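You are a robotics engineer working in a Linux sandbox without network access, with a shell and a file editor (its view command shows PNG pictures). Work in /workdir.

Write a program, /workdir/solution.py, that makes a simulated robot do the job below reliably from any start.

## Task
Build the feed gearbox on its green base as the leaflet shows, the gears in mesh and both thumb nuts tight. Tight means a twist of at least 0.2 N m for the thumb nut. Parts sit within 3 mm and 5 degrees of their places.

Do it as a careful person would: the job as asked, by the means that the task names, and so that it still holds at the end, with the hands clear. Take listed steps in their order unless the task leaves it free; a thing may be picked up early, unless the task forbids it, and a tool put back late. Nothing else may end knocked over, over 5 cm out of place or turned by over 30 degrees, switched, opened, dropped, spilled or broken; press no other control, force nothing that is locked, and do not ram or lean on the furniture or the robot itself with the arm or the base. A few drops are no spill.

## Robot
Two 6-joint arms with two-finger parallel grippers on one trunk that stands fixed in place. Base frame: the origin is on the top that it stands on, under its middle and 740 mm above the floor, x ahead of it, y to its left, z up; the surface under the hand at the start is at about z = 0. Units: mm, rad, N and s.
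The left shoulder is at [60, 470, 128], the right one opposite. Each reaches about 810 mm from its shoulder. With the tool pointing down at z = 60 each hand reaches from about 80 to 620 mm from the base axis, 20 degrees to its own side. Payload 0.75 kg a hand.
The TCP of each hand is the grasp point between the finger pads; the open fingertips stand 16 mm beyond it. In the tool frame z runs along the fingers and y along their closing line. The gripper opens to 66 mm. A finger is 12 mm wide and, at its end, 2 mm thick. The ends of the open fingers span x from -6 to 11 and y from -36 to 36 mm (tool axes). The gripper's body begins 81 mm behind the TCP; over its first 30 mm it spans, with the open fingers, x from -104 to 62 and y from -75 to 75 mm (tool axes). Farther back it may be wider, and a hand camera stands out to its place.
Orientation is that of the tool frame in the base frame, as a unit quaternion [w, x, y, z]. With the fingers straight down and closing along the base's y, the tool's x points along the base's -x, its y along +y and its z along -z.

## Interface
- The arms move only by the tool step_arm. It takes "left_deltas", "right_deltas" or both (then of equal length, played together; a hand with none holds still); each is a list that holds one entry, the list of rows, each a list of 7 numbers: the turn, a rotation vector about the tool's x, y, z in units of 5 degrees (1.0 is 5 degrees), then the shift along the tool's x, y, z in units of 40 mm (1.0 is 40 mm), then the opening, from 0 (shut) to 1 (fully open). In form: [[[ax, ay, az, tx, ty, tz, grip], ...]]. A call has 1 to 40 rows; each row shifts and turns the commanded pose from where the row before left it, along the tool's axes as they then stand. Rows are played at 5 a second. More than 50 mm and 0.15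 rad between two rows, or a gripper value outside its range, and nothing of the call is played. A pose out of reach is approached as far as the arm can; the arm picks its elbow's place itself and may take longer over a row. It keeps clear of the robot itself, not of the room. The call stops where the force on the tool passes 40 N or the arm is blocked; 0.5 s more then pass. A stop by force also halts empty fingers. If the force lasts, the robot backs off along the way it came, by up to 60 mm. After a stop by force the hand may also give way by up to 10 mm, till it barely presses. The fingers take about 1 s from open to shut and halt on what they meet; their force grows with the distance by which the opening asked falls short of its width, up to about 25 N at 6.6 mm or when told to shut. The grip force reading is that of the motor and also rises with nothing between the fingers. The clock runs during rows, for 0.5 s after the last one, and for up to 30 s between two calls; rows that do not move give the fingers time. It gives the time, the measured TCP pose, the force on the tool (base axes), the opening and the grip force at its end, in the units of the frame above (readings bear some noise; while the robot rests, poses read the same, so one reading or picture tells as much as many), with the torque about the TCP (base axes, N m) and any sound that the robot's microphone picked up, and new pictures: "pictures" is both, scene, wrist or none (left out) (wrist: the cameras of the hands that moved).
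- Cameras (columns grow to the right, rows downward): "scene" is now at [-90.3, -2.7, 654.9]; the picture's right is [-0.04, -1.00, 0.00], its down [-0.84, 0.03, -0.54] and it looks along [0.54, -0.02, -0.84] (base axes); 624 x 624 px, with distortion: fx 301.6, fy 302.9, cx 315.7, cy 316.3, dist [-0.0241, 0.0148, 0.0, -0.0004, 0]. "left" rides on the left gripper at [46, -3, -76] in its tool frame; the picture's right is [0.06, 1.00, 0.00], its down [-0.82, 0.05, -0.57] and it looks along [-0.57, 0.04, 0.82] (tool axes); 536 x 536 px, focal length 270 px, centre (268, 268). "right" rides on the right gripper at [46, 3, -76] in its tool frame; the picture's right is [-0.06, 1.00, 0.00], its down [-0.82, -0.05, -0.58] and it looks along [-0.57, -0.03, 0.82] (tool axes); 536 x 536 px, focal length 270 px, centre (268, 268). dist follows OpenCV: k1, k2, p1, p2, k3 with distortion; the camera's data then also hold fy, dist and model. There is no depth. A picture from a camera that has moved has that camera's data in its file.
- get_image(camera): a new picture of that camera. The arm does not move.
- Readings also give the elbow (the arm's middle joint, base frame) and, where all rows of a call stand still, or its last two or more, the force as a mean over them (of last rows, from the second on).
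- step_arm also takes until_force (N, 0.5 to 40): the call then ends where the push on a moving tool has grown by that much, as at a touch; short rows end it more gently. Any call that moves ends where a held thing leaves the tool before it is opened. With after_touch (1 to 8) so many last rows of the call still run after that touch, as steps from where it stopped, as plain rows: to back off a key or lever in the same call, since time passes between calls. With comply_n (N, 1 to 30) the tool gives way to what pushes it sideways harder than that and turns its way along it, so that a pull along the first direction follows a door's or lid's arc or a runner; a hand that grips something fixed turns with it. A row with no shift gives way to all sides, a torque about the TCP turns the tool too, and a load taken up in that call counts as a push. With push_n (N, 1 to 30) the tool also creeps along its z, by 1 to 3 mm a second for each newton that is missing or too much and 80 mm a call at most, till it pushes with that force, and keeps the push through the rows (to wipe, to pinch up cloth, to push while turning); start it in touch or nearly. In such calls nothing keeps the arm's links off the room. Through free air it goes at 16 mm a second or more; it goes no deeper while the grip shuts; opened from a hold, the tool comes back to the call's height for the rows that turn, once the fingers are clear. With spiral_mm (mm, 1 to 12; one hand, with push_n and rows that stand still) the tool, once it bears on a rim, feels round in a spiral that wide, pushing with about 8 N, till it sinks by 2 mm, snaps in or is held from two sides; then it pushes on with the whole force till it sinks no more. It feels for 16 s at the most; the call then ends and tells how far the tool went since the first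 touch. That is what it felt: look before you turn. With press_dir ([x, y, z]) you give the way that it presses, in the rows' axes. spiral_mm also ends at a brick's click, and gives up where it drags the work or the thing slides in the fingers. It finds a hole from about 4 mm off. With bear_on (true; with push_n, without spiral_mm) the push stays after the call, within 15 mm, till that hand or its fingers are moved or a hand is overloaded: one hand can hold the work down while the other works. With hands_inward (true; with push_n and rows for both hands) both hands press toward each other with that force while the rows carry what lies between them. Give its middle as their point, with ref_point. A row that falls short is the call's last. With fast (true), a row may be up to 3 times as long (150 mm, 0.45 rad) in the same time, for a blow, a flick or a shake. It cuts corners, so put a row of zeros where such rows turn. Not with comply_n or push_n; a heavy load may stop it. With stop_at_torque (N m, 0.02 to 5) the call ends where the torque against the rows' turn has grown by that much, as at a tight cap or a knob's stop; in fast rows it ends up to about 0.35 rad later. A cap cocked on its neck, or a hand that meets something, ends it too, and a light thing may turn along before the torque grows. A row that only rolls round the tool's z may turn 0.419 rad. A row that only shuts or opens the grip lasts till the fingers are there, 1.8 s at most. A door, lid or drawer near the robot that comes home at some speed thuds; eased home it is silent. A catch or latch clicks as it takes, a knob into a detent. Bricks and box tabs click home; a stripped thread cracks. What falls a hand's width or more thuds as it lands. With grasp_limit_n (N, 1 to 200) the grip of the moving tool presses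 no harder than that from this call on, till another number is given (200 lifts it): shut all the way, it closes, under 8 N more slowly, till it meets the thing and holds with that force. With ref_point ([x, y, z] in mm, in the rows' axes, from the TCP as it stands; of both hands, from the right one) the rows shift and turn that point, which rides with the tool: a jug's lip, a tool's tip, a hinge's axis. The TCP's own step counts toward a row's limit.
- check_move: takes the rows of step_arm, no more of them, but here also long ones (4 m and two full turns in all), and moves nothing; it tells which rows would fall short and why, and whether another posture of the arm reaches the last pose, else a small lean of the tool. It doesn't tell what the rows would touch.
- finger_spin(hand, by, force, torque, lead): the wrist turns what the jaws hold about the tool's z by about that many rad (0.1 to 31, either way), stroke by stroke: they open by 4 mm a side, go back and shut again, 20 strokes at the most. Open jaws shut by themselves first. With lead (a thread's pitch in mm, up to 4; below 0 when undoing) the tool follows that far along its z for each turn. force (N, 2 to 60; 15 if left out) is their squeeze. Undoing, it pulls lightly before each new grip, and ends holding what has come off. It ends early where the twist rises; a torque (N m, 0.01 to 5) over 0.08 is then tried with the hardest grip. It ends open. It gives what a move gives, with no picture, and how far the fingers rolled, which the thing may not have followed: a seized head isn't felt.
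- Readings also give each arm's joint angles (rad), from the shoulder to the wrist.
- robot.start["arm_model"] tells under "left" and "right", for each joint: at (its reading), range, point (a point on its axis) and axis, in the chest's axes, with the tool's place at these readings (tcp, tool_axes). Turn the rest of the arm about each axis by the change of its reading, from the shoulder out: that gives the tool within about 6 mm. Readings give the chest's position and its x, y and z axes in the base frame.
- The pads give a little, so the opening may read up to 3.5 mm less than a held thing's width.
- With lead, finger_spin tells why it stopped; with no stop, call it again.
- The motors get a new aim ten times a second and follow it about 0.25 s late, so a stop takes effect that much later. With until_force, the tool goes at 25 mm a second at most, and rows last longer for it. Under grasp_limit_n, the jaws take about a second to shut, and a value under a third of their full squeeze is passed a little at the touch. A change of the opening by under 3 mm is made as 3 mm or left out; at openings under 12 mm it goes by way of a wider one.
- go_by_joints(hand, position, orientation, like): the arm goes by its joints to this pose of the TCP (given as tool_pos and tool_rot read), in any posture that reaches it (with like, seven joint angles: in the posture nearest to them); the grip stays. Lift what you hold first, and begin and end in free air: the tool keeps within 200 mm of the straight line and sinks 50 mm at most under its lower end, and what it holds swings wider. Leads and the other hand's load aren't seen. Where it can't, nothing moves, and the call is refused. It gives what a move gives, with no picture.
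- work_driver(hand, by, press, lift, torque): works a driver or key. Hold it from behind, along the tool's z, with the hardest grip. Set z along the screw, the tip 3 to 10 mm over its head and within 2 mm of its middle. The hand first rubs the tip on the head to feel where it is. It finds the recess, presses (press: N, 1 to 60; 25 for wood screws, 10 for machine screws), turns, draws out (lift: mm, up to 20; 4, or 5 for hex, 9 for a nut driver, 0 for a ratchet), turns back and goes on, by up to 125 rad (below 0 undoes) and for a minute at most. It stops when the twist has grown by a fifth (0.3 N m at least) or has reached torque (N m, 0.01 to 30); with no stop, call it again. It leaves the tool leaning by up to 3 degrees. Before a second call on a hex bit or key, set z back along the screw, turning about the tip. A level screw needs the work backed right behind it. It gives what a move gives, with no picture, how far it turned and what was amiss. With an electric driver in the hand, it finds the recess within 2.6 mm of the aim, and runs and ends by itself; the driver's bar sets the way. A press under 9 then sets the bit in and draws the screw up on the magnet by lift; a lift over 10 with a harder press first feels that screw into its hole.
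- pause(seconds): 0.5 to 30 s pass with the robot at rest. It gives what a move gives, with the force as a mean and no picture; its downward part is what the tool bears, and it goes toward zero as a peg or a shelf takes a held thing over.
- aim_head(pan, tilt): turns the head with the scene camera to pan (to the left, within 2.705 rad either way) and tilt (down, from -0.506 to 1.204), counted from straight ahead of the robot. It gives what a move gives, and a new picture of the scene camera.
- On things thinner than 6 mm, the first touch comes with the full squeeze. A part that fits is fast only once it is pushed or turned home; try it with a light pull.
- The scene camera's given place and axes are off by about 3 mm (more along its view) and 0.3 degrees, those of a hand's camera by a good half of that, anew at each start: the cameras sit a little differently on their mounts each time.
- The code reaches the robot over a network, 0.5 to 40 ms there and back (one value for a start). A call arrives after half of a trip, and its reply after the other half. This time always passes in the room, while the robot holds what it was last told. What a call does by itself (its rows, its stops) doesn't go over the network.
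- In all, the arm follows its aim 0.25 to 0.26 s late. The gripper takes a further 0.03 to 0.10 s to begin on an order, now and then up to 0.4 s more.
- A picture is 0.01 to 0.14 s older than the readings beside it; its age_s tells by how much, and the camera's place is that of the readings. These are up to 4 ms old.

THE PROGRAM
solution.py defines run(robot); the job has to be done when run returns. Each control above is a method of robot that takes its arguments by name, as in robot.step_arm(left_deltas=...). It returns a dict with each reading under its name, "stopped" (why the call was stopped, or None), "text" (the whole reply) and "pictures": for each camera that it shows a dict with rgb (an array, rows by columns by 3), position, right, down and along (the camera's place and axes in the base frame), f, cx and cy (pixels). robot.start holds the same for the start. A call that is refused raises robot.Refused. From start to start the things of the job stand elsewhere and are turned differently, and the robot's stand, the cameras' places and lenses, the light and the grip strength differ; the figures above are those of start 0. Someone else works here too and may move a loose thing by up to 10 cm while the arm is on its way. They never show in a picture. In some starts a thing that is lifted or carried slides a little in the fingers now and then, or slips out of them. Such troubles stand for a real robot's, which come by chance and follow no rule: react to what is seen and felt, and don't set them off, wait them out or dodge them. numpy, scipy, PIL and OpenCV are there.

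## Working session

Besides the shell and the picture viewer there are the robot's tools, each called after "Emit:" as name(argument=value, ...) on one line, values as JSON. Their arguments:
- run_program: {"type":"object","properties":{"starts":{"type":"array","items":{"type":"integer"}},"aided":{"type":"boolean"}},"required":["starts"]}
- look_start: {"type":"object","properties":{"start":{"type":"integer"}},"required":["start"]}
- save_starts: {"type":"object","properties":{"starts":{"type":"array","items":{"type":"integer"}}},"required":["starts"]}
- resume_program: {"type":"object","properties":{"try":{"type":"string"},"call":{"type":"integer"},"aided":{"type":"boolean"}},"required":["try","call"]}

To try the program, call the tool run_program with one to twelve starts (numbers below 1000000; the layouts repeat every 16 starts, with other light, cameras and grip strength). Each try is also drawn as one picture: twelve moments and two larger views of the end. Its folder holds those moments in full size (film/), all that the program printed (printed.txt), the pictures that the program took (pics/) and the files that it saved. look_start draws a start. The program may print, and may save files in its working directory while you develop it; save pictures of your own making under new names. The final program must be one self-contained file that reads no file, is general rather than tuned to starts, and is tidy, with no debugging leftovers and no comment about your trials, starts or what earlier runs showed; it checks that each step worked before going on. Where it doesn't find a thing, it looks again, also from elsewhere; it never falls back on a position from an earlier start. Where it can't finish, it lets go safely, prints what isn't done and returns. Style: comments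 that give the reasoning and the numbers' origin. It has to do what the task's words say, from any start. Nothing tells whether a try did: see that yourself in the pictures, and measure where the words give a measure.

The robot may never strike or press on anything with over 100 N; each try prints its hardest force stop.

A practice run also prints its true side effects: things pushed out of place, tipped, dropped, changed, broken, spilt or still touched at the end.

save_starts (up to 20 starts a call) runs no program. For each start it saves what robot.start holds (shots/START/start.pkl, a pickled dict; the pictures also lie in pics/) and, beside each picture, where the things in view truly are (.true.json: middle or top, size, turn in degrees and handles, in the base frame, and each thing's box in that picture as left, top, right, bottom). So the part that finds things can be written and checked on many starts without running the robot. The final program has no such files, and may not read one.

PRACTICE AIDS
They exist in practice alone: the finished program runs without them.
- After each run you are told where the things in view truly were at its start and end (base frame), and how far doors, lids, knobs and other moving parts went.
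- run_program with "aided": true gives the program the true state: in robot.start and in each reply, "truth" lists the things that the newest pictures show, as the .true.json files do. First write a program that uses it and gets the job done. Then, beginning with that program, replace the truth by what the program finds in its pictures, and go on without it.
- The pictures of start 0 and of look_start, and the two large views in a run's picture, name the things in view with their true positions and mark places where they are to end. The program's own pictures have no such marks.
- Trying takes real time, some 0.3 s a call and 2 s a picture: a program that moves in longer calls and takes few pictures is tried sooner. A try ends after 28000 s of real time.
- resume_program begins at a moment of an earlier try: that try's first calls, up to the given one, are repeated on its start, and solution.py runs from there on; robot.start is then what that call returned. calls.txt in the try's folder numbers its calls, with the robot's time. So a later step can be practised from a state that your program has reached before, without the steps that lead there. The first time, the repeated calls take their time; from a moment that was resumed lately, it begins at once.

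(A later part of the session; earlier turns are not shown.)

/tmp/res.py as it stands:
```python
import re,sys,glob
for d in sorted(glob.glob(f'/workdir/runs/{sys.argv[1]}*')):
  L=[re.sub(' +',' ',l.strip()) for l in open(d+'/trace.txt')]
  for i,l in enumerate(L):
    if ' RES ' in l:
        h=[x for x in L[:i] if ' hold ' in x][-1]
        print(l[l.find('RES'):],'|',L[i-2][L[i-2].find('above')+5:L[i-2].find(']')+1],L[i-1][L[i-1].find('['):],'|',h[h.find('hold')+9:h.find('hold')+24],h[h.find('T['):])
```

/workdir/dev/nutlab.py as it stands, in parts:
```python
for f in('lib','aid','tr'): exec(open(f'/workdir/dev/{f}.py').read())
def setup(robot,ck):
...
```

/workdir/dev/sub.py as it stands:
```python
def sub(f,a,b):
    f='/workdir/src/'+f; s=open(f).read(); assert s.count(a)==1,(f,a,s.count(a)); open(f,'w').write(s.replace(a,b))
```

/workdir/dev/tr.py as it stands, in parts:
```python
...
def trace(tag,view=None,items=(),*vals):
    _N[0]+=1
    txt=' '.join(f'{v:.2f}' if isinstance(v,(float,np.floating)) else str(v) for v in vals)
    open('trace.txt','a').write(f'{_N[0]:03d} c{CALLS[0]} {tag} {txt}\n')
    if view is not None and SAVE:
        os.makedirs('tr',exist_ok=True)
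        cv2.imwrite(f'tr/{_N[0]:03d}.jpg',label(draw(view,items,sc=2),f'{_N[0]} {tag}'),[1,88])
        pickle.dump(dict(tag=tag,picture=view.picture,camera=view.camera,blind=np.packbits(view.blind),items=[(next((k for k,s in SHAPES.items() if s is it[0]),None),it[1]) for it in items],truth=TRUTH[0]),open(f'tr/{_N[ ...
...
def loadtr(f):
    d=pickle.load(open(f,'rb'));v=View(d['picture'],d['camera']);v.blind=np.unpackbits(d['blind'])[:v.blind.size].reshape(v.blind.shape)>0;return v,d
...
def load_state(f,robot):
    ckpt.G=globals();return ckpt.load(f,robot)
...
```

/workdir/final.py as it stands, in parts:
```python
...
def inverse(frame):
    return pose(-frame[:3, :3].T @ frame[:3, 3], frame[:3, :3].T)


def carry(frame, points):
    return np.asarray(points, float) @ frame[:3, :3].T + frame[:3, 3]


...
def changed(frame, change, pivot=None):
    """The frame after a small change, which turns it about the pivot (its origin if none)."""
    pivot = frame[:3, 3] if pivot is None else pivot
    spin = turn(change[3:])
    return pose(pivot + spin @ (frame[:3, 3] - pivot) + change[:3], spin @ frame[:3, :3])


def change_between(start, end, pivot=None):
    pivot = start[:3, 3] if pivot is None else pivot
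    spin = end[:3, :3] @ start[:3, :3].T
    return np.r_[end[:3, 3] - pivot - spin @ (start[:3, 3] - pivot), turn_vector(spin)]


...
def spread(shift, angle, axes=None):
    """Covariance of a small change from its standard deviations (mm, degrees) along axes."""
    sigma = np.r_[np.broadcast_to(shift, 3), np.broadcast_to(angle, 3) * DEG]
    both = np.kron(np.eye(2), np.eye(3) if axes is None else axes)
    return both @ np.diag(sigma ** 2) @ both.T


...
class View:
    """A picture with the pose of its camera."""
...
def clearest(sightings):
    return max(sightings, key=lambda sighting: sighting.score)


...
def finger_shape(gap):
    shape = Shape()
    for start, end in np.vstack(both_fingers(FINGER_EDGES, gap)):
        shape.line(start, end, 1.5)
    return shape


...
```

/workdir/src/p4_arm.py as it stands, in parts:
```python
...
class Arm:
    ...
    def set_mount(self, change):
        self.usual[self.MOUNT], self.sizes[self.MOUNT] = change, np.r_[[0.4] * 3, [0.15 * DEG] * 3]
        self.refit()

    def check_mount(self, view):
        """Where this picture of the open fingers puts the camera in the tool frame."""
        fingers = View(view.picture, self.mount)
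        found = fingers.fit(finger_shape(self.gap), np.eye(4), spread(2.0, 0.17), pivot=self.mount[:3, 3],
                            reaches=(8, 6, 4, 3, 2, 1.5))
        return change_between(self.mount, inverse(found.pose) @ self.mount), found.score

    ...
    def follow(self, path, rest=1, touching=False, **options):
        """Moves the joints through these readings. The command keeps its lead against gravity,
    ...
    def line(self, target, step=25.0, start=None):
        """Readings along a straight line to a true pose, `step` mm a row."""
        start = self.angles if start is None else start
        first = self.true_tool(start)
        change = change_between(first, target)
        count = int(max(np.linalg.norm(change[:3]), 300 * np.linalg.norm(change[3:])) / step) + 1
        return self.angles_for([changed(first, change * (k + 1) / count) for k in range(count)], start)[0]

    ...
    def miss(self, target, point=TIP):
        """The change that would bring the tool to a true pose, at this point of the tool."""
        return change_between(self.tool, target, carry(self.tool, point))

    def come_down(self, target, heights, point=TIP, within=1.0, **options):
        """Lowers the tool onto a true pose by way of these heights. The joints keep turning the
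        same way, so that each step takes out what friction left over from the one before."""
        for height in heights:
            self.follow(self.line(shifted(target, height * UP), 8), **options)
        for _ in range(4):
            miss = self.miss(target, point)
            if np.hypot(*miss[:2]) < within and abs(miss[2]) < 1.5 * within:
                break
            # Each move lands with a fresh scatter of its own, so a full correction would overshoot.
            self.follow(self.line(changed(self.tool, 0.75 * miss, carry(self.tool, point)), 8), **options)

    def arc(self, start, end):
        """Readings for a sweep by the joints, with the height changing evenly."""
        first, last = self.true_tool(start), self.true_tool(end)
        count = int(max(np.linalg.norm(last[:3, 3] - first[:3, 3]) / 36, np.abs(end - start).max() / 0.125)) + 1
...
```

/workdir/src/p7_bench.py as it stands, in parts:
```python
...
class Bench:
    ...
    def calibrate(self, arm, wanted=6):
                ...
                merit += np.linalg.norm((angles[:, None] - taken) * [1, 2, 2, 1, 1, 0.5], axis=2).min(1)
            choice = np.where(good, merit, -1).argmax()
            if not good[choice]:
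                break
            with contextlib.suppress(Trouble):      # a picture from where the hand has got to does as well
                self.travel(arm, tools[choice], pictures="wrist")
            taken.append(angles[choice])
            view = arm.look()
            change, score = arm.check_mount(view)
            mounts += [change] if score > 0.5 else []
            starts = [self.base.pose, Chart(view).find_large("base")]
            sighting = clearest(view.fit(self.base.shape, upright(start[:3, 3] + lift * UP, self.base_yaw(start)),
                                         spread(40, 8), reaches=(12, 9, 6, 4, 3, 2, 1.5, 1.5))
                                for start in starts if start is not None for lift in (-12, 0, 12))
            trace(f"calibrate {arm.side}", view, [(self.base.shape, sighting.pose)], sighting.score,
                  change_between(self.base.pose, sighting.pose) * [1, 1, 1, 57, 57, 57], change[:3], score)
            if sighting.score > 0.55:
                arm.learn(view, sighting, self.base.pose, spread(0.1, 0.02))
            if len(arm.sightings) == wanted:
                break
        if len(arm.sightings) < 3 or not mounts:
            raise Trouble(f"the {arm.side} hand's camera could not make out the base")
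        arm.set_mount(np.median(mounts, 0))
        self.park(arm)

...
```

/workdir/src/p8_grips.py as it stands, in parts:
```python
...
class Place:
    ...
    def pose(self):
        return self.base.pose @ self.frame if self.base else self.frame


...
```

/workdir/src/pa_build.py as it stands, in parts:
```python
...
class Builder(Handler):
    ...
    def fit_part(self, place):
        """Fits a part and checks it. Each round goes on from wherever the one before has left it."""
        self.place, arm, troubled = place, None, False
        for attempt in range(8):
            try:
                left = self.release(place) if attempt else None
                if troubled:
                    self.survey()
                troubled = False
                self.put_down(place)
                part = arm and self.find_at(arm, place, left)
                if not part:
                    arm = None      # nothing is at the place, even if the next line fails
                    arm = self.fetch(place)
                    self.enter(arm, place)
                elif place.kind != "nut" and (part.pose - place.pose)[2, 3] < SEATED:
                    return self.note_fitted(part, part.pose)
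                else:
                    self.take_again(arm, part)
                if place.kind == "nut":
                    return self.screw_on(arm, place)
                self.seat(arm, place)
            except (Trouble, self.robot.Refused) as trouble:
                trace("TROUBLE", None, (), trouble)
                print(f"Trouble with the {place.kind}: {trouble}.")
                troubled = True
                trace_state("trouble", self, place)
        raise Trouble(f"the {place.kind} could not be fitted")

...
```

View /tmp/m.png

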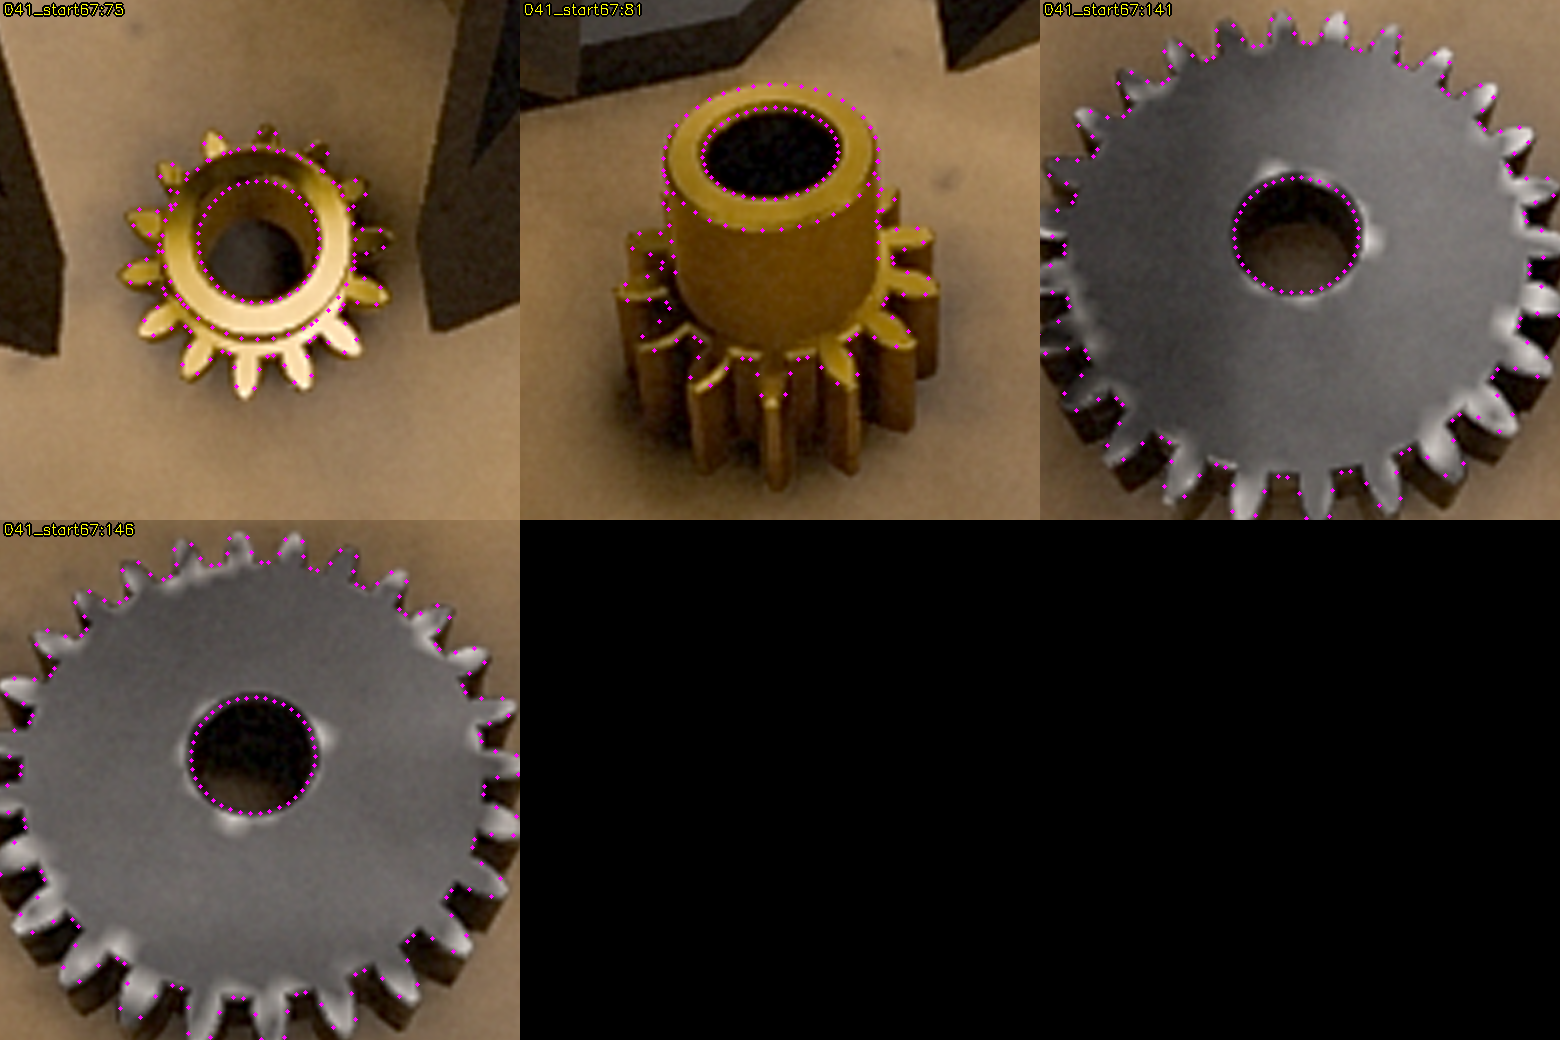

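```bash
cd /workdir; cat dev/res.py; cat dev/build.py; sed -n 1,30p runs/041_start67/trace.txt | cut -c1-200
```

```text
exec(open('/workdir/dev/drop.py').read().split('def run(')[0])
def run(robot):
    robot=Spy(robot);b,*rest=load_state(CK,robot);CALLS[0]=int(os.path.basename(CK)[:3])
    b.__class__=Dropper if DROP else Builder
    if not hasattr(b,'doubts'): b.doubts=[]
    for a in b.arms: a.answers={}
    if not hasattr(b,'rng'): b.rng=np.random.default_rng(1)
    try:
        if rest:
            place=rest[0];place.tilts=Place(place.kind,place.frame,place.base).tilts
            b.release(place);b.fit_part(place)
        if UPTO>len(b.fitted):
            del STEPS[UPTO:];b.build();trace("DONE");b.withdraw()
    except Exception:
        import traceback;trace('EXC',None,(),traceback.format_exc()[-700:])
"""Concatenates src/p*.py without the development traces."""
import glob,re,sys,ast
text=''.join(open(f).read() for f in sorted(glob.glob('/workdir/src/p*.py')))
tree=ast.parse(text);lines=text.split('\n');drop=set()
for n in ast.walk(tree):
    if isinstance(n,ast.Expr) and isinstance(n.value,ast.Call) and getattr(n.value.func,'id','').startswith('trace'):
        drop|=set(range(n.lineno-1,n.end_lineno))
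out='\n'.join(l for k,l in enumerate(lines) if k not in drop and not l.endswith('# trace'))
ast.parse(out);assert 'trace' not in out and 'truly(' not in out
open(sys.argv[1] if len(sys.argv)>1 else '/workdir/final.py','w').write(out)
print(len(out.split('\n')),'lines; longest',max(map(len,out.split('\n'))))
001 c6 calibrate left 0.87 [-3.7  11.11 -4.4   2.21  1.24 -3.82] [-0.02  0.86  0.97] 0.98
002 c7 calibrate left 0.83 [-0.83 -1.68  2.72  0.37 -0.41  0.26] [0.07 0.78 1.22] 0.96
003 c8 calibrate left 0.85 [ 3.92 -1.56  2.28 -0.34  0.06 -0.42] [0.02 1.14 1.08] 0.95
004 c9 calibrate left 0.90 [-1.58 -2.04  0.22 -0.1   0.26 -0.  ] [-0.05  0.99  0.94] 0.95
005 c10 calibrate left 0.84 [ 1.11 -1.04  2.25  0.15 -0.55 -0.24] [0.13 0.97 0.99] 0.90
006 c11 calibrate left 0.89 [ 0.49 -0.53  0.08  0.15 -0.28  0.12] [0.08 0.96 0.97] 0.94
007 c13 calibrate right 0.89 [ 5.76  6.92 -3.98  0.16 -1.53 -4.5 ] [-1.92  1.17  9.47] 0.77
008 c14 calibrate right 0.85 [-1.54 -1.92 -0.86 -0.39 -0.08 -0.22] [-2.44  0.07  8.03] 0.73
009 c15 calibrate right 0.87 [-3.26 -2.15 -0.64  0.16  0.18  0.06] [ 0.26 -1.12  2.59] 0.69
010 c16 calibrate right 0.88 [-0.63  0.61  0.54 -0.2  -0.47  0.28] [-2.25  1.42  9.82] 0.84
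011 c17 calibrate right 0.88 [ 0.54  0.12 -0.02  0.14  0.11 -0.14] [-2.26  1.17  9.39] 0.72
012 c18 calibrate right 0.85 [ 0.39  0.98 -0.28  0.27  0.06 -0.16] [-1.94  1.19  9.46] 0.76
013 c20 survey [('shaft', [328, 234]), ('shaft', [299, 282]), ('shaft', [271, 330]), ('nut', [320, -150]), ('nut', [419, -102]), ('nut', [264, -551])]
014 c21 examine shaft shaft 0.71 98 [329.38 232.34   3.83] 0.61 T[-4, 2, 1] tilt 0
015 c22 examine shaft shaft 0.75 104 [329.05 233.03   3.45] 0.16 T[-4, 1, 1] tilt 0
016 c25 closed 10.80 [-0.6  -1.2   0.35]
017 c26 hold shaft 0.75 0.75  [-0.14 -0.08  0.31  0.44  0.3  -0.  ] 10.60 T[-4, 1, 2] tilt 0
018 c27 hold shaft 0.73 0.73  [ 0.49 -0.08 -1.13  0.27  0.12 -0.01] 10.60 T[-2, 0, 0] tilt 0
019 c27 register 0.95 183 [ 0.06 -0.3   0.03  0.05 -0.09  0.1 ]
020 c29 hold shaft 0.71 0.71  [ 0.46 -0.11 -1.15  0.35 -0.15 -0.01] 10.60 T[-1, 0, 0] tilt 0
021 c29 register 0.95 157 [-0.45  0.41 -0.28 -0.05 -0.02 -0.06]
022 c35 above [-0.45  0.72 18.69] 0.17 [ 3.6 -8.  -1. ]
023 c36 sink 8 r1.6 [-0.03  0.58  9.25] 0.43 [ 1.  -1.2  1. ]
024 c37 sink -4 r0.0 [0.39 0.5  0.75] 0.47 [ 0.7 -2.2  7.9]
025 c39 register 0.97 143 [ 0.26 -0.08  0.08  0.1  -0.1   0.04]
026 c39 released 0.83 108 [-0.02  0.17  1.4 ] T[-1, -1, -1] tilt 0
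027 c41 survey [('shaft', [299, 282]), ('shaft', [271, 330]), ('nut', [320, -150]), ('nut', [421, -102]), ('nut', [264, -549])]
028 c42 examine shaft shaft 0.67 100 [300.37 281.69   3.63] 0.40 T[-4, 0, 1] tilt 0
029 c43 examine shaft shaft 0.75 102 [300.59 281.32   3.47] 0.18 T[-4, 1, 1] tilt 0
030 c47 closed 10.60 [ 0.4  -0.73  0.39]
```

```bash
cd /workdir; cat src/p2_vision.py; cat dev/lib.py | head -60
```

```text
# ======================================================================================
# Pictures: a shape is found by sliding its projected edges over the picture, and then
# measured by moving its pose until those edges lie on the picture's.
# ======================================================================================

class View:
    """A picture with the pose of its camera."""

    def __init__(self, picture, camera=None, hues_only=False):
        self.picture = picture
        self.rgb = np.asarray(picture["rgb"])[..., :3].astype(np.float32)
        self.size = np.array(self.rgb.shape[1::-1])
        self.focal = np.array([picture["f"], picture.get("fy") or picture["f"]])
        self.centre = np.array([picture["cx"], picture["cy"]]) - 0.5
        self.dist = picture.get("dist")
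        self.camera = camera if camera is not None else pose(
            picture["position"], square_axes(np.transpose([picture[k] for k in ("right", "down", "along")])))
        self.blind = np.zeros(self.rgb.shape[:2], bool)
        # The root evens out the contrast of dark and bright parts; the scale undoes exposure.
        level = np.sqrt(self.rgb * (150 / max(np.percentile(self.rgb.max(2), 80), 30)) + 8)
        red, green, blue = cv2.split(cv2.GaussianBlur(level, (0, 0), 0.8))
        self.layers = cv2.merge([(red + green + blue) / 3, 1.5 * (red - green), green - blue])
        if hues_only:
            self.layers = 16 * cv2.merge([np.log(red / green), np.log(green / blue)])
        across, down = (cv2.Sobel(self.layers, cv2.CV_32F, k, 1 - k, scale=1 / 8) for k in (1, 0))
        xx, yy, xy = (across ** 2).sum(2), (down ** 2).sum(2), (across * down).sum(2)
        # Gradients under `faint` are grain and wood figure. Above it only their direction
        # counts, stored as cosine and sine of twice the angle, as the sign is not known.
        self.faint = 0.08 + 1.5 * np.sqrt(np.percentile(xx + yy, 40))
        self.directions = cv2.merge([xx - yy, 2 * xy]) / (xx + yy + self.faint ** 2)[..., None]

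    def hues(self):
        """The same view without light and shade, which blur the outline of a lying shaft."""
        view = View(self.picture, self.camera, hues_only=True)
        view.blind = self.blind
        return view

    def tinted(self, colour):
        """The same view with no edges but those within 5 px of a colour (weights on log r, g, b)."""
        strength = np.log(cv2.blur(self.rgb, (3, 3)) + 6) @ colour
        mask = cv2.dilate(np.uint8(strength > np.median(strength[~self.blind]) + 0.35), np.ones((11, 11), np.uint8))
        view = copy.copy(self)
        view.directions = self.directions * mask[..., None]
        vars(view).pop("padded_field", None)
        return view

    def project(self, points):
        local = carry(inverse(self.camera), points)
        flat = local[..., :2] / np.maximum(local[..., 2:], 1.0)
        if self.dist is not None:
            k1, k2, p1, p2, k3 = self.dist
            x, y = flat[..., 0], flat[..., 1]
            r2 = np.minimum(x * x + y * y, 4.0)
            radial = 1 + r2 * (k1 + r2 * (k2 + r2 * k3))
            flat = np.stack([x * radial + 2 * p1 * x * y + p2 * (r2 + 2 * x * x),
                             y * radial + 2 * p2 * x * y + p1 * (r2 + 2 * y * y)], -1)
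        return flat * self.focal + self.centre

    def on_level(self, pixels, z):
        """Where the rays of these pixels meet the level z."""
        flat = (np.asarray(pixels, float) - self.centre) / self.focal
        if self.dist is not None:
            flat = cv2.undistortPoints(flat.reshape(-1, 1, 2), np.eye(3),
                                       np.array(self.dist, float)).reshape(flat.shape)
        rays = np.concatenate([flat, np.ones_like(flat[..., :1])], -1) @ self.camera[:3, :3].T
        return self.camera[:3, 3] + rays * (z - self.camera[2, 3]) / np.minimum(rays[..., 2:], -1e-3)

    def shows(self, pixels):
        inside = ((pixels > 4) & (pixels < self.size - 5)).all(-1)
        index = np.clip(np.round(pixels), 0, self.size - 1).astype(int)
        return inside & ~self.blind[index[..., 1], index[..., 0]]

    def sample(self, image, pixels):
        grid = np.asarray(pixels, np.float32).reshape(len(pixels), -1, 2)
        values = cv2.remap(image, grid, None, cv2.INTER_LINEAR, borderMode=cv2.BORDER_REPLICATE)
        return values.reshape(np.shape(pixels)[:-1] + image.shape[2:])

    def visible_edges(self, shape, frame, others=(), masked=True):
        """The shape's edges in sight, in its own frame. `others` are (shape, pose) pairs."""
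        eye = self.camera[:3, 3]
        points, tangents = shape.edges(carry(inverse(frame), eye))
        keep = ~shape.hides(points, carry(inverse(frame), eye), -0.4)
        world = carry(frame, points)
        for other, place in others:
            keep &= ~other.hides(carry(inverse(place), world), carry(inverse(place), eye), 1.0)
        if masked:
            keep &= self.shows(self.project(world))
        return points[keep], tangents[keep]

    def normals(self, frame, points, tangents):
        pixels = self.project(carry(frame, points))
        along = unit(self.project(carry(frame, points + 0.1 * tangents)) - pixels)
        return pixels, np.c_[along[:, 1], -along[:, 0]]

    def agreement(self, frame, points, tangents):
        """How well these edges are borne out: 1 where all are sharp, about 0 on clutter."""
        if len(points) < 8:
            return 0.0
        pixels, normals = self.normals(frame, points, tangents)
        return float((self.sample(self.directions, pixels) * doubled(normals)).sum(1).mean())

    def slide(self, shape, frame, reach, others=()):
        """The best level shift of the pose within `reach` mm, as (agreement, pose)."""
        points, tangents = self.visible_edges(shape, frame, others, masked=False)
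        if len(points) < 8:
            return 0.0, frame
        anchor = carry(frame, points.mean(0))
        span = int(np.clip(reach * self.focal[0] / np.linalg.norm(anchor - self.camera[:3, 3]), 1, 70))
        pixels, normals = self.normals(frame, points, tangents)
        field, seen = self.padded_field
        total, count = np.zeros((2, 2 * span + 1, 2 * span + 1), np.float32)
        inside = ((pixels > -span) & (pixels < self.size + span - 1)).all(1)
        corners = np.round(pixels[inside]).astype(int) + 140 - span
        for (x, y), (cos, sin) in zip(corners, doubled(normals[inside]).astype(np.float32)):
            window = np.s_[y:y + 2 * span + 1, x:x + 2 * span + 1]
            total += cos * field[0][window] + sin * field[1][window]
            count += seen[window]
        # A thing that is mostly out of sight must not win on a few lucky edges.
        total /= np.maximum(count, 0.5 * len(points))
        y, x = np.unravel_index(total.argmax(), total.shape)
        found = self.on_level(self.project(anchor) + [x - span, y - span], anchor[2])
        return float(total[y, x]), shifted(frame, found - anchor)

    def padded_field(self):
        soft = cv2.GaussianBlur(self.directions, (0, 0), 0.8) * ~self.blind[..., None]
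        return [np.pad(soft[..., k], 140) for k in (0, 1)], np.pad((~self.blind).astype(np.float32), 140)

    def nearest_edges(self, pixels, normals, reach):
        """Offset along each normal to the most likely edge, and how clear that edge is."""
        steps = np.arange(-np.ceil(reach) - 1.5, np.ceil(reach) + 1.6, 0.5)
        values = self.sample(self.layers, pixels[:, None] + steps[:, None] * normals[:, None])
        slope = np.linalg.norm(values[:, 4:] - values[:, :-4], axis=2) / 2
        steps = steps[3:-3]
        before, peak, after = slope[:, :-2], slope[:, 1:-1], slope[:, 2:]
        clear = peak / (peak + 1.5 * self.faint) * ((peak >= before) & (peak > after))
        best = (clear * np.exp(-0.7 * (steps / reach) ** 2)).argmax(1)
        before, peak, after, clear = (a[np.arange(len(best)), best] for a in (before, peak, after, clear))
        fraction = 0.25 * (before - after) / np.minimum(before - 2 * peak + after, -1e-6)
        offsets = steps[best] + np.clip(fraction, -0.25, 0.25)
        aligned = (self.sample(self.directions, pixels + offsets[:, None] * normals) * doubled(normals)).sum(1)
        return offsets, (clear > 0) * np.clip(aligned, 0, 1)

    def fit(self, shape, start, doubt, others=(), expected=None, pivot=None, reaches=(4, 3, 2, 1.5, 1.5)):
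        """Refines a pose. `doubt` is the covariance of the expected pose, about the pivot."""
        expected = start if expected is None else expected
        pivot = expected[:3, 3] if pivot is None else pivot
        stiffness = np.linalg.inv(doubt)
        frame, weight = start, np.zeros((6, 6))
        for reach in reaches:
            points, tangents = self.visible_edges(shape, frame, others)
            if len(points) < 8:
                return Sighting(frame, 0.0, 0, weight)
            pixels, normals = self.normals(frame, points, tangents)
            offsets, trust = self.nearest_edges(pixels, normals, reach)
            world = carry(frame, points)
            slopes = np.stack([((self.project(world + 0.01 * axis) - pixels) * normals).sum(1) / 0.01
                               for axis in np.eye(3)], 1)
            slopes = np.c_[slopes, np.cross(world - pivot, slopes)]
            away, change = change_between(expected, frame, pivot), np.zeros(6)
            for _ in range(3):
                # Neighbouring samples share their errors, so each counts as good to 0.7 px only.
                weights = trust / (1 + ((offsets - slopes @ change) / (0.3 * reach)) ** 2) / 0.7 ** 2
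                weight = slopes.T @ (weights[:, None] * slopes)
                change = np.linalg.solve(weight + stiffness, slopes.T @ (weights * offsets) - stiffness @ away)
            frame = changed(frame, change, pivot)
        return Sighting(frame, self.agreement(frame, points, tangents), len(points), weight)

    def locate(self, shape, candidates, doubt, reach, others=(), reaches=(4, 3, 2, 1.5, 1.5)):
        """Searches within `reach` mm of each of these poses, and measures the best finds."""
        slid = sorted(((*self.slide(shape, frame, reach, others), frame) for frame in candidates), key=lambda s: -s[0])
        return clearest(self.fit(shape, start, doubt, others, frame, start[:3, 3], reaches) for _, start, frame in slid[:3])


class Sighting:
    """A measured pose, the agreement of its edges, their number and their information matrix."""

    def __init__(self, frame, score, count, weight):
        self.pose, self.score, self.count, self.weight = frame, score, count, weight


def clearest(sightings):
    return max(sightings, key=lambda sighting: sighting.score)


def best_after_margins(tries):
    """The clearest of (margin, sighting) pairs, when each has paid its margin."""
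    return max(tries, key=lambda option: option[1].score - option[0])[1]


def evidence(sighting, rivals):
    """Where one shape is a part of another, both fit: the one that explains more edges wins."""
    return (sighting.score - 0.7 * clearest(rivals).score) * sighting.count


def likeliest(sightings):
    return max(sightings, key=lambda sighting: evidence(sighting, sightings))


def doubled(normals):
    return np.c_[normals[:, 0] ** 2 - normals[:, 1] ** 2, 2 * normals[:, 0] * normals[:, 1]]
import glob,pickle,json,sys,os,time
for _f in sorted(glob.glob('/workdir/src/p*.py')): exec(compile(open(_f).read(),_f,'exec'))
np.set_printoptions(precision=2,suppress=True,linewidth=170)
def draw(view,items,centre=None,half=100,sc=3,gamma=.7,flip=True):
    im=np.clip((view.rgb[...,::-1]/255.)**gamma*270,0,255).astype(np.uint8)
    im=cv2.resize(im,None,fx=sc,fy=sc,interpolation=cv2.INTER_CUBIC); 
    cols=[(255,0,255),(0,255,0),(255,255,0),(0,0,255)]
    for k,it in enumerate(items):
        sh,fr=it[:2]; P,T=view.visible_edges(sh,fr,it[2] if len(it)>2 else ())
        for u in (view.project(carry(fr,P))+.5)*sc-.5: cv2.circle(im,(int(round(u[0])),int(round(u[1]))),1+(sc>3),cols[k%4],-1)
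    if centre is not None:
        u=np.clip(view.project(np.array(centre,float)),half,view.size-half).astype(int); im=im[(u[1]-half)*sc:(u[1]+half)*sc,(u[0]-half)*sc:(u[0]+half)*sc]
    return im[::-1,::-1].copy() if flip else im
def sheet(ims,cols,out='/tmp/m.png'):
    ims=list(ims)
    while len(ims)%cols: ims.append(ims[0]*0)
    cv2.imwrite(out,np.vstack([np.hstack(ims[i:i+cols]) for i in range(0,len(ims),cols)]))
def label(im,t,y=14): cv2.putText(im,t,(3,y),0,.5,(0,0,0),3); cv2.putText(im,t,(3,y),0,.5,(0,255,255),1); return im
def q2R(q): return Rotation.from_quat([q[1],q[2],q[3],q[0]]).as_matrix()
def rectify(v,F,z,half,res=8,gamma=.7):
    g=(np.arange(int(2*half*res))+.5)/res-half
    X,Y=np.meshgrid(g,-g); P=np.stack([X,Y,np.full_like(X,z)],-1)
    u=v.project(carry(F,P)).astype(np.float32)
    im=cv2.remap(v.rgb,u,None,cv2.INTER_CUBIC)
    return np.clip((np.clip(im[...,::-1],0,255)/255.)**gamma*270,0,255).astype(np.uint8)
```

```bash
cd /workdir; for f in runs/0[2-4]*/trace.txt; do grep -h calibrate $f | python3 -c "
import sys,re,numpy as np
d={'left':[],'right':[]}
for l in sys.stdin:
    m=re.findall(r'\[([^\]]*)\]',l); s=l.split()[3]
    if len(m)==2: d[s].append([*map(float,m[1].split()),float(l.split()[-1])])
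if d['left'] and d['right']: print('$f'[5:17],*[f'{np.median(v,0).round(1)} ptp {np.ptp(v,0)[2]:.1f}' for v in d.values()])
" 2>/dev/null; done | tail -60
```

```text
020_start10/ [-2.8 -1.5  6.8  0.9] ptp 11.0 [ 0.7 -0.1  1.4  1. ] ptp 0.1
020_start11/ [-0.6  1.4  0.3  1. ] ptp 0.2 [-0.2 -1.9  1.7  0.9] ptp 0.1
020_start12/ [ 0.2 -1.1  1.2  1. ] ptp 0.5 [ 0.2 -1.1  1.2  1. ] ptp 0.1
020_start13/ [-0.   1.4  0.1  0.9] ptp 0.4 [ 1.1 -0.9 -3.2  0.9] ptp 0.1
020_start14/ [-2.5  0.3  3.9  0.9] ptp 0.3 [-0.7 -1.6  2.4  1. ] ptp 4.8
020_start15/ [0.5 0.1 1.  0.9] ptp 0.4 [ 0.9  1.5 -0.6  0.9] ptp 0.2
020_start5/t [ 1.4 -0.8  2.1  1. ] ptp 0.2 [ 0.2 -1.1 -0.6  1. ] ptp 0.1
020_start9/t [0.4 0.4 2.1 0.9] ptp 9.9 [-0.3 -0.9  0.5  1. ] ptp 0.2
021_start32/ [-1.7 -0.7  2.6  0.9] ptp 0.4 [ 1.1 -0.1 -3.2  0.9] ptp 0.1
021_start33/ [-0.4  1.   0.4  1. ] ptp 0.2 [-0.7 -1.7  0.4  0.9] ptp 0.3
021_start34/ [-0.6  0.3  3.5  1. ] ptp 0.2 [-1.3 -0.4  0.3  0.9] ptp 0.1
021_start35/ [ 1.1 -0.6 -0.8  1. ] ptp 0.2 [-0.5 -0.7 -1.   0.9] ptp 0.2
021_start37/ [ 0.2 -0.8 -1.1  1. ] ptp 0.1 [-1.2  0.8  7.6  0.7] ptp 10.2
021_start41/ [0.2 0.  1.2 0.9] ptp 0.5 [0.9 0.9 0.6 1. ] ptp 0.3
021_start45/ [-0.3  1.4  0.9  0.7] ptp 4.3 [-0.5 -0.2 -0.2  1. ] ptp 0.1
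021_start46/ [-1.1  0.2  3.3  1. ] ptp 0.2 [ 0.9 -0.   0.3  0.9] ptp 0.3
022_start48/ [ 1.   1.1 -2.4  0.9] ptp 0.7 [ 1.9  0.3 -1.3  0.9] ptp 0.5
022_start49/ [-1.8 -0.4  1.7  0.9] ptp 0.1 [ 2.8 -1.5 -0.2  1. ] ptp 6.7
022_start50/ [-0.9  0.4  0.2  0.9] ptp 0.3 [-0.1 -0.   2.   1. ] ptp 0.2
022_start51/ [-1.6 -1.4  0.7  0.9] ptp 0.2 [-0.6  0.2 -0.1  1. ] ptp 0.3
023_start48/ [ 1.   1.  -2.3  0.9] ptp 0.7 [ 1.9  0.3 -1.3  0.9] ptp 0.5
023_start50/ [-0.9  0.5  0.1  0.9] ptp 0.3 [-0.2 -0.   2.   1. ] ptp 0.2
024_start48/ [ 1.   1.1 -2.4  0.9] ptp 0.7 [ 1.9  0.3 -1.3  0.9] ptp 0.5
024_start49/ [-1.8 -0.4  1.7  0.9] ptp 0.1 [ 2.8 -1.5 -0.1  1. ] ptp 8.9
024_start50/ [-0.9  0.4  0.2  0.9] ptp 0.3 [-0.1 -0.   2.   1. ] ptp 0.1
025_start50/ [-0.9  0.4  0.2  0.9] ptp 0.3 [-0.2 -0.   2.   1. ] ptp 0.2
025_start51/ [-1.6 -1.4  0.7  0.9] ptp 0.2 [-0.6  0.2 -0.1  1. ] ptp 0.2
027_start52/ [ 0.8 -0.8 -1.3  0.9] ptp 0.4 [-0.8  0.1  1.5  1. ] ptp 0.2
027_start54/ [-2.  -0.4  8.5  0.7] ptp 4.2 [ 2.2 -1.  -0.7  0.7] ptp 4.5
029_start56/ [ 0.   0.3 -0.3  1. ] ptp 0.2 [-1.   2.5  1.2  1. ] ptp 4.7
029_start57/ [-0.6  2.  -0.6  0.7] ptp 1.8 [-0.5 -0.1  3.7  1. ] ptp 0.1
029_start58/ [0.2 0.7 0.5 1. ] ptp 0.1 [-0.2 -0.5  2.6  1. ] ptp 0.1
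029_start59/ [1.1 0.  0.7 1. ] ptp 0.2 [ 1.  -1.2 -1.7  0.9] ptp 0.1
029_start60/ [-1.1 -1.6  6.6  0.8] ptp 1.2 [ 3.6  0.3 -3.   1. ] ptp 0.1
029_start61/ [ 0.3 -0.5 -2.1  0.9] ptp 0.4 [ 1.8 -0.5  1.   1. ] ptp 0.2
029_start62/ [-0.1 -1.6  0.9  1. ] ptp 0.3 [-1.6  0.8 -0.1  0.5] ptp 6.0
029_start63/ [ 0.7 -0.1  0.1  1. ] ptp 0.3 [-0.  -0.6  0.4  0.9] ptp 0.2
029_start64/ [ 2.  -1.2 -1.1  0.9] ptp 0.5 [-2.2 -0.2  0.8  0.9] ptp 3.9
029_start65/ [ 2.9  0.4 -2.7  1. ] ptp 0.2 [-0.   1.3 -0.   1. ] ptp 0.2
041_start61/ [ 0.3 -0.5 -2.1  0.9] ptp 0.4 [ 1.8 -0.5  1.   0.9] ptp 0.2
041_start66/ [ 1.3 -0.6  2.   0.9] ptp 0.2 [ 0.8  0.9 -0.5  0.9] ptp 0.3
041_start67/ [0. 1. 1. 1.] ptp 0.3 [-2.1  1.2  9.4  0.7] ptp 7.2
041_start68/ [0.4 0.1 0.4 0.9] ptp 0.2 [-1.1  0.8  2.2  0.9] ptp 0.2
041_start69/ [ 0.3 -0.7 -2.   0.9] ptp 0.2 [ 0.8 -0.5 -1.7  0.9] ptp 0.1
041_start70/ [ 0.6 -1.1  0.8  0.9] ptp 0.3 [ 0.9 -0.1  0.3  0.9] ptp 0.3
041_start71/ [-1.   0.7  3.   0.9] ptp 0.2 [-0.5  1.4  0.5  1. ] ptp 0.1
041_start78/ [-1.3  1.1  0.8  0.9] ptp 0.2 [ 0.5 -0.7  1.4  1. ] ptp 0.3
```

```bash
cd /workdir; cat > /tmp/mt.py <<'E'
for f in('lib','aid','tr'): exec(open(f'/workdir/dev/{f}.py').read())
import re
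def one(d):
    try: b=load_state(sorted(glob.glob(f'{d}/ck/*_step0.pkl'))[0],None)[0]
    except Exception as e: return
    L=[l for l in open(d+'/trace.txt') if ' calibrate ' in l]
    for arm in b.arms:
        out=[];t=time.time()
        for l in L:
            if l.split()[3]!=arm.side: continue
            v,p=loadtr(f'{d}/tr/{l[:3]}.pkl')
            fv=View(v.picture,arm.mount);sh=finger_shape(66)
            fits=[fv.fit(sh,pose(s),spread(2.5,0.17),(),np.eye(4),arm.mount[:3,3],(6,4,3,2,1.5)) for s in itertools.product((-3,0,3),(-2,2),(-5,0,5))]
            f=clearest(fits)
            out.append([*change_between(arm.mount,inverse(f.pose)@arm.mount)[:3],f.score])
        out=np.array(out)
        print(d[5:],arm.side,np.median(out,0).round(2),'ptp',np.ptp(out,0).round(1),'old',arm.usual[arm.MOUNT][:3].round(1),round(time.time()-t,1),flush=True)
for d in sys.argv[1:]: one(d)
E
python3 /tmp/mt.py runs/041_start67 runs/041_start61 runs/029_start6[0246] runs/029_start5[67] runs/027_start54 runs/024_start49 runs/021_start37 runs/021_start45 runs/020_start10 runs/020_start9 runs/020_start14
```

```text
041_start67 left [-0.02  0.98  1.22  0.95] ptp [0.3 0.3 0.3 0.1] old [0. 1. 1.] 0.8
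041_start67 right [ 1.23 -2.2  -0.65  0.95] ptp [0.1 0.2 0.2 0.1] old [-2.1  1.2  9.4] 0.8
041_start61 left [ 0.32 -0.46 -2.1   0.91] ptp [0.2 0.4 0.4 0.1] old [ 0.3 -0.5 -2.1] 0.8
041_start61 right [ 1.79 -0.54  0.96  0.95] ptp [0.1 0.3 0.4 0.1] old [ 1.8 -0.5  1. ] 0.8
029_start60 left [ 2.37  1.96 -3.54  0.96] ptp [0.1 0.4 0.5 0.2] old [-1.1 -1.6  6.6] 0.8
029_start60 right [ 3.5   0.29 -2.81  0.95] ptp [0.1 0.2 0.1 0.1] old [ 3.6  0.3 -3. ] 0.8
029_start62 left [-0.07 -1.62  0.86  0.95] ptp [0.2 0.4 0.3 0.1] old [-0.1 -1.6  0.9] 0.8
029_start62 right [-4.04 -0.82  5.95  0.95] ptp [0.2 0.2 0.3 0.1] old [-2.   0.5  1. ] 0.8
029_start64 left [ 1.98 -1.27 -1.06  0.9 ] ptp [ 3.2  4.4 10.   0.1] old [ 2.  -1.2 -1.1] 0.8
029_start64 right [-2.29 -0.16  0.8   0.88] ptp [0.2 0.2 0.4 0.2] old [-2.3 -0.2  0.8] 0.8
029_start56 left [-0.04  0.34 -0.12  0.96] ptp [0.1 0.2 0.2 0.1] old [ 0.   0.3 -0.3] 0.8
029_start56 right [-1.04  2.57  1.4   0.96] ptp [0.2 0.2 0.3 0.2] old [-1.   2.5  1.2] 0.8
029_start57 left [-1.16  2.81  1.72  0.96] ptp [0.1 0.2 0.3 0.1] old [-0.6  2.  -0.6] 0.8
029_start57 right [-0.45 -0.07  3.55  0.97] ptp [0.  0.1 0.1 0.1] old [-0.5 -0.1  3.7] 0.8
021_start37 left [ 0.15 -0.79 -1.14  0.95] ptp [0.1 0.2 0.2 0.1] old [ 0.1 -0.8 -1.1] 0.8
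021_start37 right [ 2.24 -1.36 -1.33  0.94] ptp [0.1 0.1 0.2 0.1] old [-1.2  0.8  7.6] 0.8
021_start45 left [-0.99  2.27  3.27  0.92] ptp [0.1 0.4 0.4 0.1] old [-0.3  1.4  0.9] 0.8
021_start45 right [-0.41 -0.24 -0.37  0.95] ptp [0.1 0.2 0.1 0.1] old [-0.5 -0.2 -0.2] 0.8
020_start10 left [ 0.77  2.34 -4.07  0.93] ptp [0.1 0.2 0.2 0.1] old [-2.8 -1.5  6.8] 0.8
020_start10 right [ 0.73 -0.12  1.43  0.97] ptp [0.4 0.4 0.7 0.1] old [ 0.7 -0.1  1.4] 0.7
020_start9 left [ 1.96 -1.76 -2.76  0.93] ptp [0.1 0.2 0.3 0.1] old [0.4 0.4 2.1] 0.8
020_start9 right [-0.34 -0.87  0.49  0.97] ptp [0.1 0.1 0.2 0.1] old [-0.3 -0.9  0.5] 0.8
020_start14 left [-2.44  0.3   3.76  0.94] ptp [0.2 0.5 0.3 0.1] old [-2.5  0.3  3.9] 0.8
020_start14 right [-0.71 -1.64  2.5   0.96] ptp [0.1 0.2 0.4 0.1] old [-0.7 -1.6  2.4] 0.8
```

```bash
cd /workdir; cat > /tmp/e.py <<'E'
exec(open('/workdir/dev/sub.py').read())
sub('p4_arm.py','''        """Where this picture of the open fingers puts the camera in the tool frame."""
        fingers = View(view.picture, self.mount)
        found = fingers.fit(finger_shape(self.gap), np.eye(4), spread(2.0, 0.17), pivot=self.mount[:3, 3],
                            reaches=(8, 6, 4, 3, 2, 1.5))
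''','''        """Where this picture of the open fingers puts the camera in the tool frame. A finger has
        several edges close together, so the fit is begun all over the mount's tolerance."""
        fingers, shape = View(view.picture, self.mount), finger_shape(self.gap)
        found = clearest(fingers.fit(shape, pose(shift), spread(2.5, 0.17), (), np.eye(4), self.mount[:3, 3], (6, 4, 3, 2, 1.5))
                         for shift in itertools.product((-4, 0, 4), (-3, 0, 3), (-6, -2, 2, 6)))
''')
sub('p4_arm.py','''            # Each move lands with a fresh scatter of its own, so a full correction would overshoot.
            self.follow(self.line(changed(self.tool, 0.75 * miss, carry(self.tool, point)), 8), **options)
''','''            # Each move lands with a fresh scatter of its own, so a full correction would overshoot.
            self.follow(self.line(changed(self.tool, 0.75 * miss, carry(self.tool, point)), 8), **options)
            # A hand that stays well above its aim rests on something, and would only press harder.
            if miss[2] < -4 and self.miss(target, point)[2] < 0.85 * miss[2]:
                break
''')
sub('p7_bench.py','''            change, score = arm.check_mount(view)
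            mounts += [change] if score > 0.5 else []
''','''            change, score = arm.check_mount(view)
            mounts += [(score, change)] if score > 0.5 else []
''')
sub('p7_bench.py','''        arm.set_mount(np.median(mounts, 0))
''','''        clearest_three = sorted(mounts, key=lambda mount: -mount[0])[:3]
        arm.set_mount(np.median([change for _, change in clearest_three], 0))
''')
sub('pa_build.py','for attempt in range(8):','for attempt in range(12):')
E
python3 /tmp/e.py; for d in runs/041_start{61,66,68,69,70,71,78}; do echo $d; grep -h "nut seen" $d/trace.txt | awk '{print}' | sed 's/.*nut seen//' | awk -F']' '{print $2}' | awk '$1>0.05{printf "%s ", $1} END{print ""}'; grep -c stroke $d/trace.txt; cat $d/printed.txt | tail -2; done; grep -E "twist|nut seen|stroke" runs/041_start66/trace.txt | cut -c1-120 | tail -40
```

```text
runs/041_start61
0.20 0.22 
20
The gearbox is built, with both nuts tight.
runs/041_start66
0.30 0.30 
20
The gearbox is built, with both nuts tight.
runs/041_start68
0.31 0.30 
20
The gearbox is built, with both nuts tight.
runs/041_start69
0.30 0.31 
20
The gearbox is built, with both nuts tight.
runs/041_start70
0.32 0.35 
20
The gearbox is built, with both nuts tight.
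runs/041_start71
0.30 0.07 0.31 
21
The gearbox is built, with both nuts tight.
runs/041_start78
0.30 0.33 
20
The gearbox is built, with both nuts tight.
226 c287 stroke 0.05 0.14 [-0.28 -0.6  -0.7 ] 26.40 False
228 c289 nut seen 0.63 [ 0.84 -0.21  2.8 ] 0.00 T[-3, -8, 0] tilt 0
229 c293 stroke 0.05 0.09 [ 0.68  0.8  -0.69] 27.00 False
231 c295 nut seen 0.65 [ 0.74 -0.27  2.  ] 0.00 T[-3, -8, -1] tilt 0
232 c301 stroke 0.05 0.13 [-1.17 -1.6  -0.72] 26.40 False
234 c303 nut seen 0.62 [ 0.77 -0.22  1.41] 0.00 T[-3, -8, -1] tilt 0
235 c306 stroke 0.05 -0.24 [ 0.61  2.42 -0.53] 26.40 True
236 c307 twist 0.12 [233.38 201.39  83.35] 26.40
237 c308 twist 0.14 [233.37 201.4   83.36] 26.40
238 c309 twist 0.12 [233.37 201.3   83.36] 26.40
239 c310 twist 0.17 [233.45 201.2   83.35] 26.40
240 c311 twist 0.21 [233.46 201.4   83.36] 26.40
241 c312 twist 0.24 [233.46 201.3   83.36] 26.40
242 c313 twist 0.26 [233.48 201.2   83.36] 26.40
243 c314 twist 0.35 [233.46 201.    83.35] 26.40
245 c316 nut seen 0.64 [ 0.54 -0.48  0.67] 0.30 T[-3, -8, 0] tilt 0
261 c331 stroke 0.05 0.14 [-0.31 -0.3  -1.  ] 26.40 False
263 c333 nut seen 0.65 [-0.02  0.59  6.2 ] 0.00 T[-3, -8, -1] tilt 0
264 c337 stroke 0.05 0.09 [ 0.44  0.18 -0.76] 27.00 False
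266 c339 nut seen 0.72 [-0.    0.52  5.23] 0.00 T[-3, -8, -1] tilt 0
267 c343 stroke 0.05 0.11 [-0.81 -0.32 -0.9 ] 26.40 False
269 c345 nut seen 0.74 [0.13 0.41 4.27] 0.00 T[-3, -8, 0] tilt 0
270 c348 stroke 0.05 0.13 [-0.42 -0.11 -0.91] 26.70 False
272 c350 nut seen 0.75 [-0.01  0.62  3.91] 0.00 T[-3, -8, 0] tilt 0
273 c354 stroke 0.05 0.06 [-1.03 -0.33 -0.74] 26.70 False
275 c356 nut seen 0.71 [0.27 0.4  2.36] 0.00 T[-3, -8, 0] tilt 0
276 c359 stroke 0.05 0.11 [-0.44 -0.02 -0.95] 26.40 False
278 c361 nut seen 0.69 [0.14 0.44 1.96] 0.00 T[-3, -8, -1] tilt 0
279 c366 stroke 0.05 0.11 [ 0.13 -0.12 -0.97] 27.00 False
281 c368 nut seen 0.72 [0.08 0.37 1.55] 0.00 T[-3, -8, 0] tilt 0
282 c371 stroke 0.05 0.11 [-0.33 -0.   -0.72] 26.40 False
284 c373 nut seen 0.70 [-0.23  0.33  1.07] 0.00 T[-3, -8, 0] tilt 0
285 c379 stroke 0.05 0.12 [ 0.66  0.4  -0.92] 27.00 False
287 c381 nut seen 0.65 [-0.19  0.2   0.14] 0.00 T[-2, -8, 0] tilt 0
288 c386 stroke 0.05 -0.22 [-0.79 -1.13 -0.77] 26.40 True
289 c387 twist 0.18 [232.28  14.89  81.02] 26.40
290 c388 twist 0.21 [232.18  14.9   81.02] 26.40
291 c389 twist 0.30 [232.2   14.91  81.04] 26.40
292 c390 twist 0.30 [232.18  14.9   81.02] 26.40
294 c392 nut seen 0.66 [-0.19  0.26 -0.26] 0.30 T[-3, -8, 0] tilt 0
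```

```bash
cd /workdir; grep -E "twist|nut seen|stroke" runs/041_start61/trace.txt | cut -c1-120 | grep -B3 -A3 twist; cat dev/full.py; cat dev/sumry.sh
```

```text
246 c325 stroke 0.05 0.08 [-0.   -0.01 -0.73] 26.90 False
248 c327 nut seen 0.67 [ 0.34 -0.45  1.24] 0.00 T[-1, 3, -1] tilt 0
249 c332 stroke 0.05 -0.18 [-0.01 -0.21 -0.51] 26.90 True
250 c333 twist 0.12 [230.5  188.98  82.31] 26.90
251 c334 twist 0.15 [230.49 188.97  82.31] 26.90
252 c335 twist 0.15 [230.49 188.97  82.31] 26.90
253 c336 twist 0.20 [230.48 188.95  82.31] 26.90
254 c337 twist 0.19 [230.47 188.94  82.32] 26.90
255 c338 twist 0.20 [230.47 188.75  82.31] 26.90
256 c339 twist 0.20 [230.48 188.15  82.3 ] 27.10
257 c340 twist 0.20 [230.5  188.48  82.31] 27.10
258 c341 twist 0.10 [230.49 188.46  82.31] 27.10
259 c342 twist 0.15 [230.49 188.37  82.29] 27.10
260 c343 twist 0.14 [230.39 188.17  82.29] 27.10
261 c344 twist 0.07 [230.39 188.16  82.29] 26.90
262 c345 twist 0.10 [230.3  187.98  82.28] 26.90
263 c346 twist 0.02 [230.2  188.07  82.27] 26.60
265 c348 nut seen 0.62 [ 0.36 -0.44  0.65] 0.20 T[-1, 3, 0] tilt 0
283 c371 stroke 0.05 0.08 [ 0.98 -0.35 -1.45] 26.40 False
285 c373 nut seen 0.71 [-0.32  0.47  6.75] 0.00 T[1, 2, -1] tilt 0
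--
307 c419 stroke 0.05 0.09 [-0.81 -0.12 -0.83] 26.90 False
309 c421 nut seen 0.70 [-0.45  0.5   0.89] 0.00 T[0, 2, -1] tilt 0
310 c423 stroke 0.05 -0.15 [-1.79 -2.04 -0.66] 26.40 True
311 c424 twist 0.23 [228.23   4.13  82.38] 26.40
312 c425 twist 0.21 [228.13   4.02  82.37] 26.40
313 c426 twist 0.20 [228.03   4.03  82.38] 26.60
314 c427 twist 0.23 [227.83   4.03  82.28] 26.90
315 c428 twist 0.21 [227.63   4.02  82.27] 26.90
316 c429 twist 0.17 [227.24   3.72  82.26] 26.90
317 c430 twist -0.01 [226.75   3.43  82.58] 26.60
319 c432 nut seen 0.64 [-0.14  0.39 -0.2 ] 0.22 T[0, 2, -1] tilt 0
for f in('lib','aid','tr'): exec(open(f'/workdir/dev/{f}.py').read())
run0=run
def run(robot):
    try: run0(Spy(robot))
    except Exception:
        import traceback;trace('EXC',None,(),traceback.format_exc()[-700:])
#!/bin/bash
# one summary per try
for d in /workdir/runs/$1*; do echo "== $(basename $d) $(grep -c DONE $d/trace.txt) $(tail -1 $d/calls.txt | cut -d' ' -f1-2)"; grep -a "TROUBLE\|SLID\|MISSED\|LEDGE\|JAMMED\|HIGH\|FAILED\|Error\|Trouble:" $d/trace.txt | sed 's/  */ /g' | cut -c1-${2:-150} | head -${3:-8}; done
```

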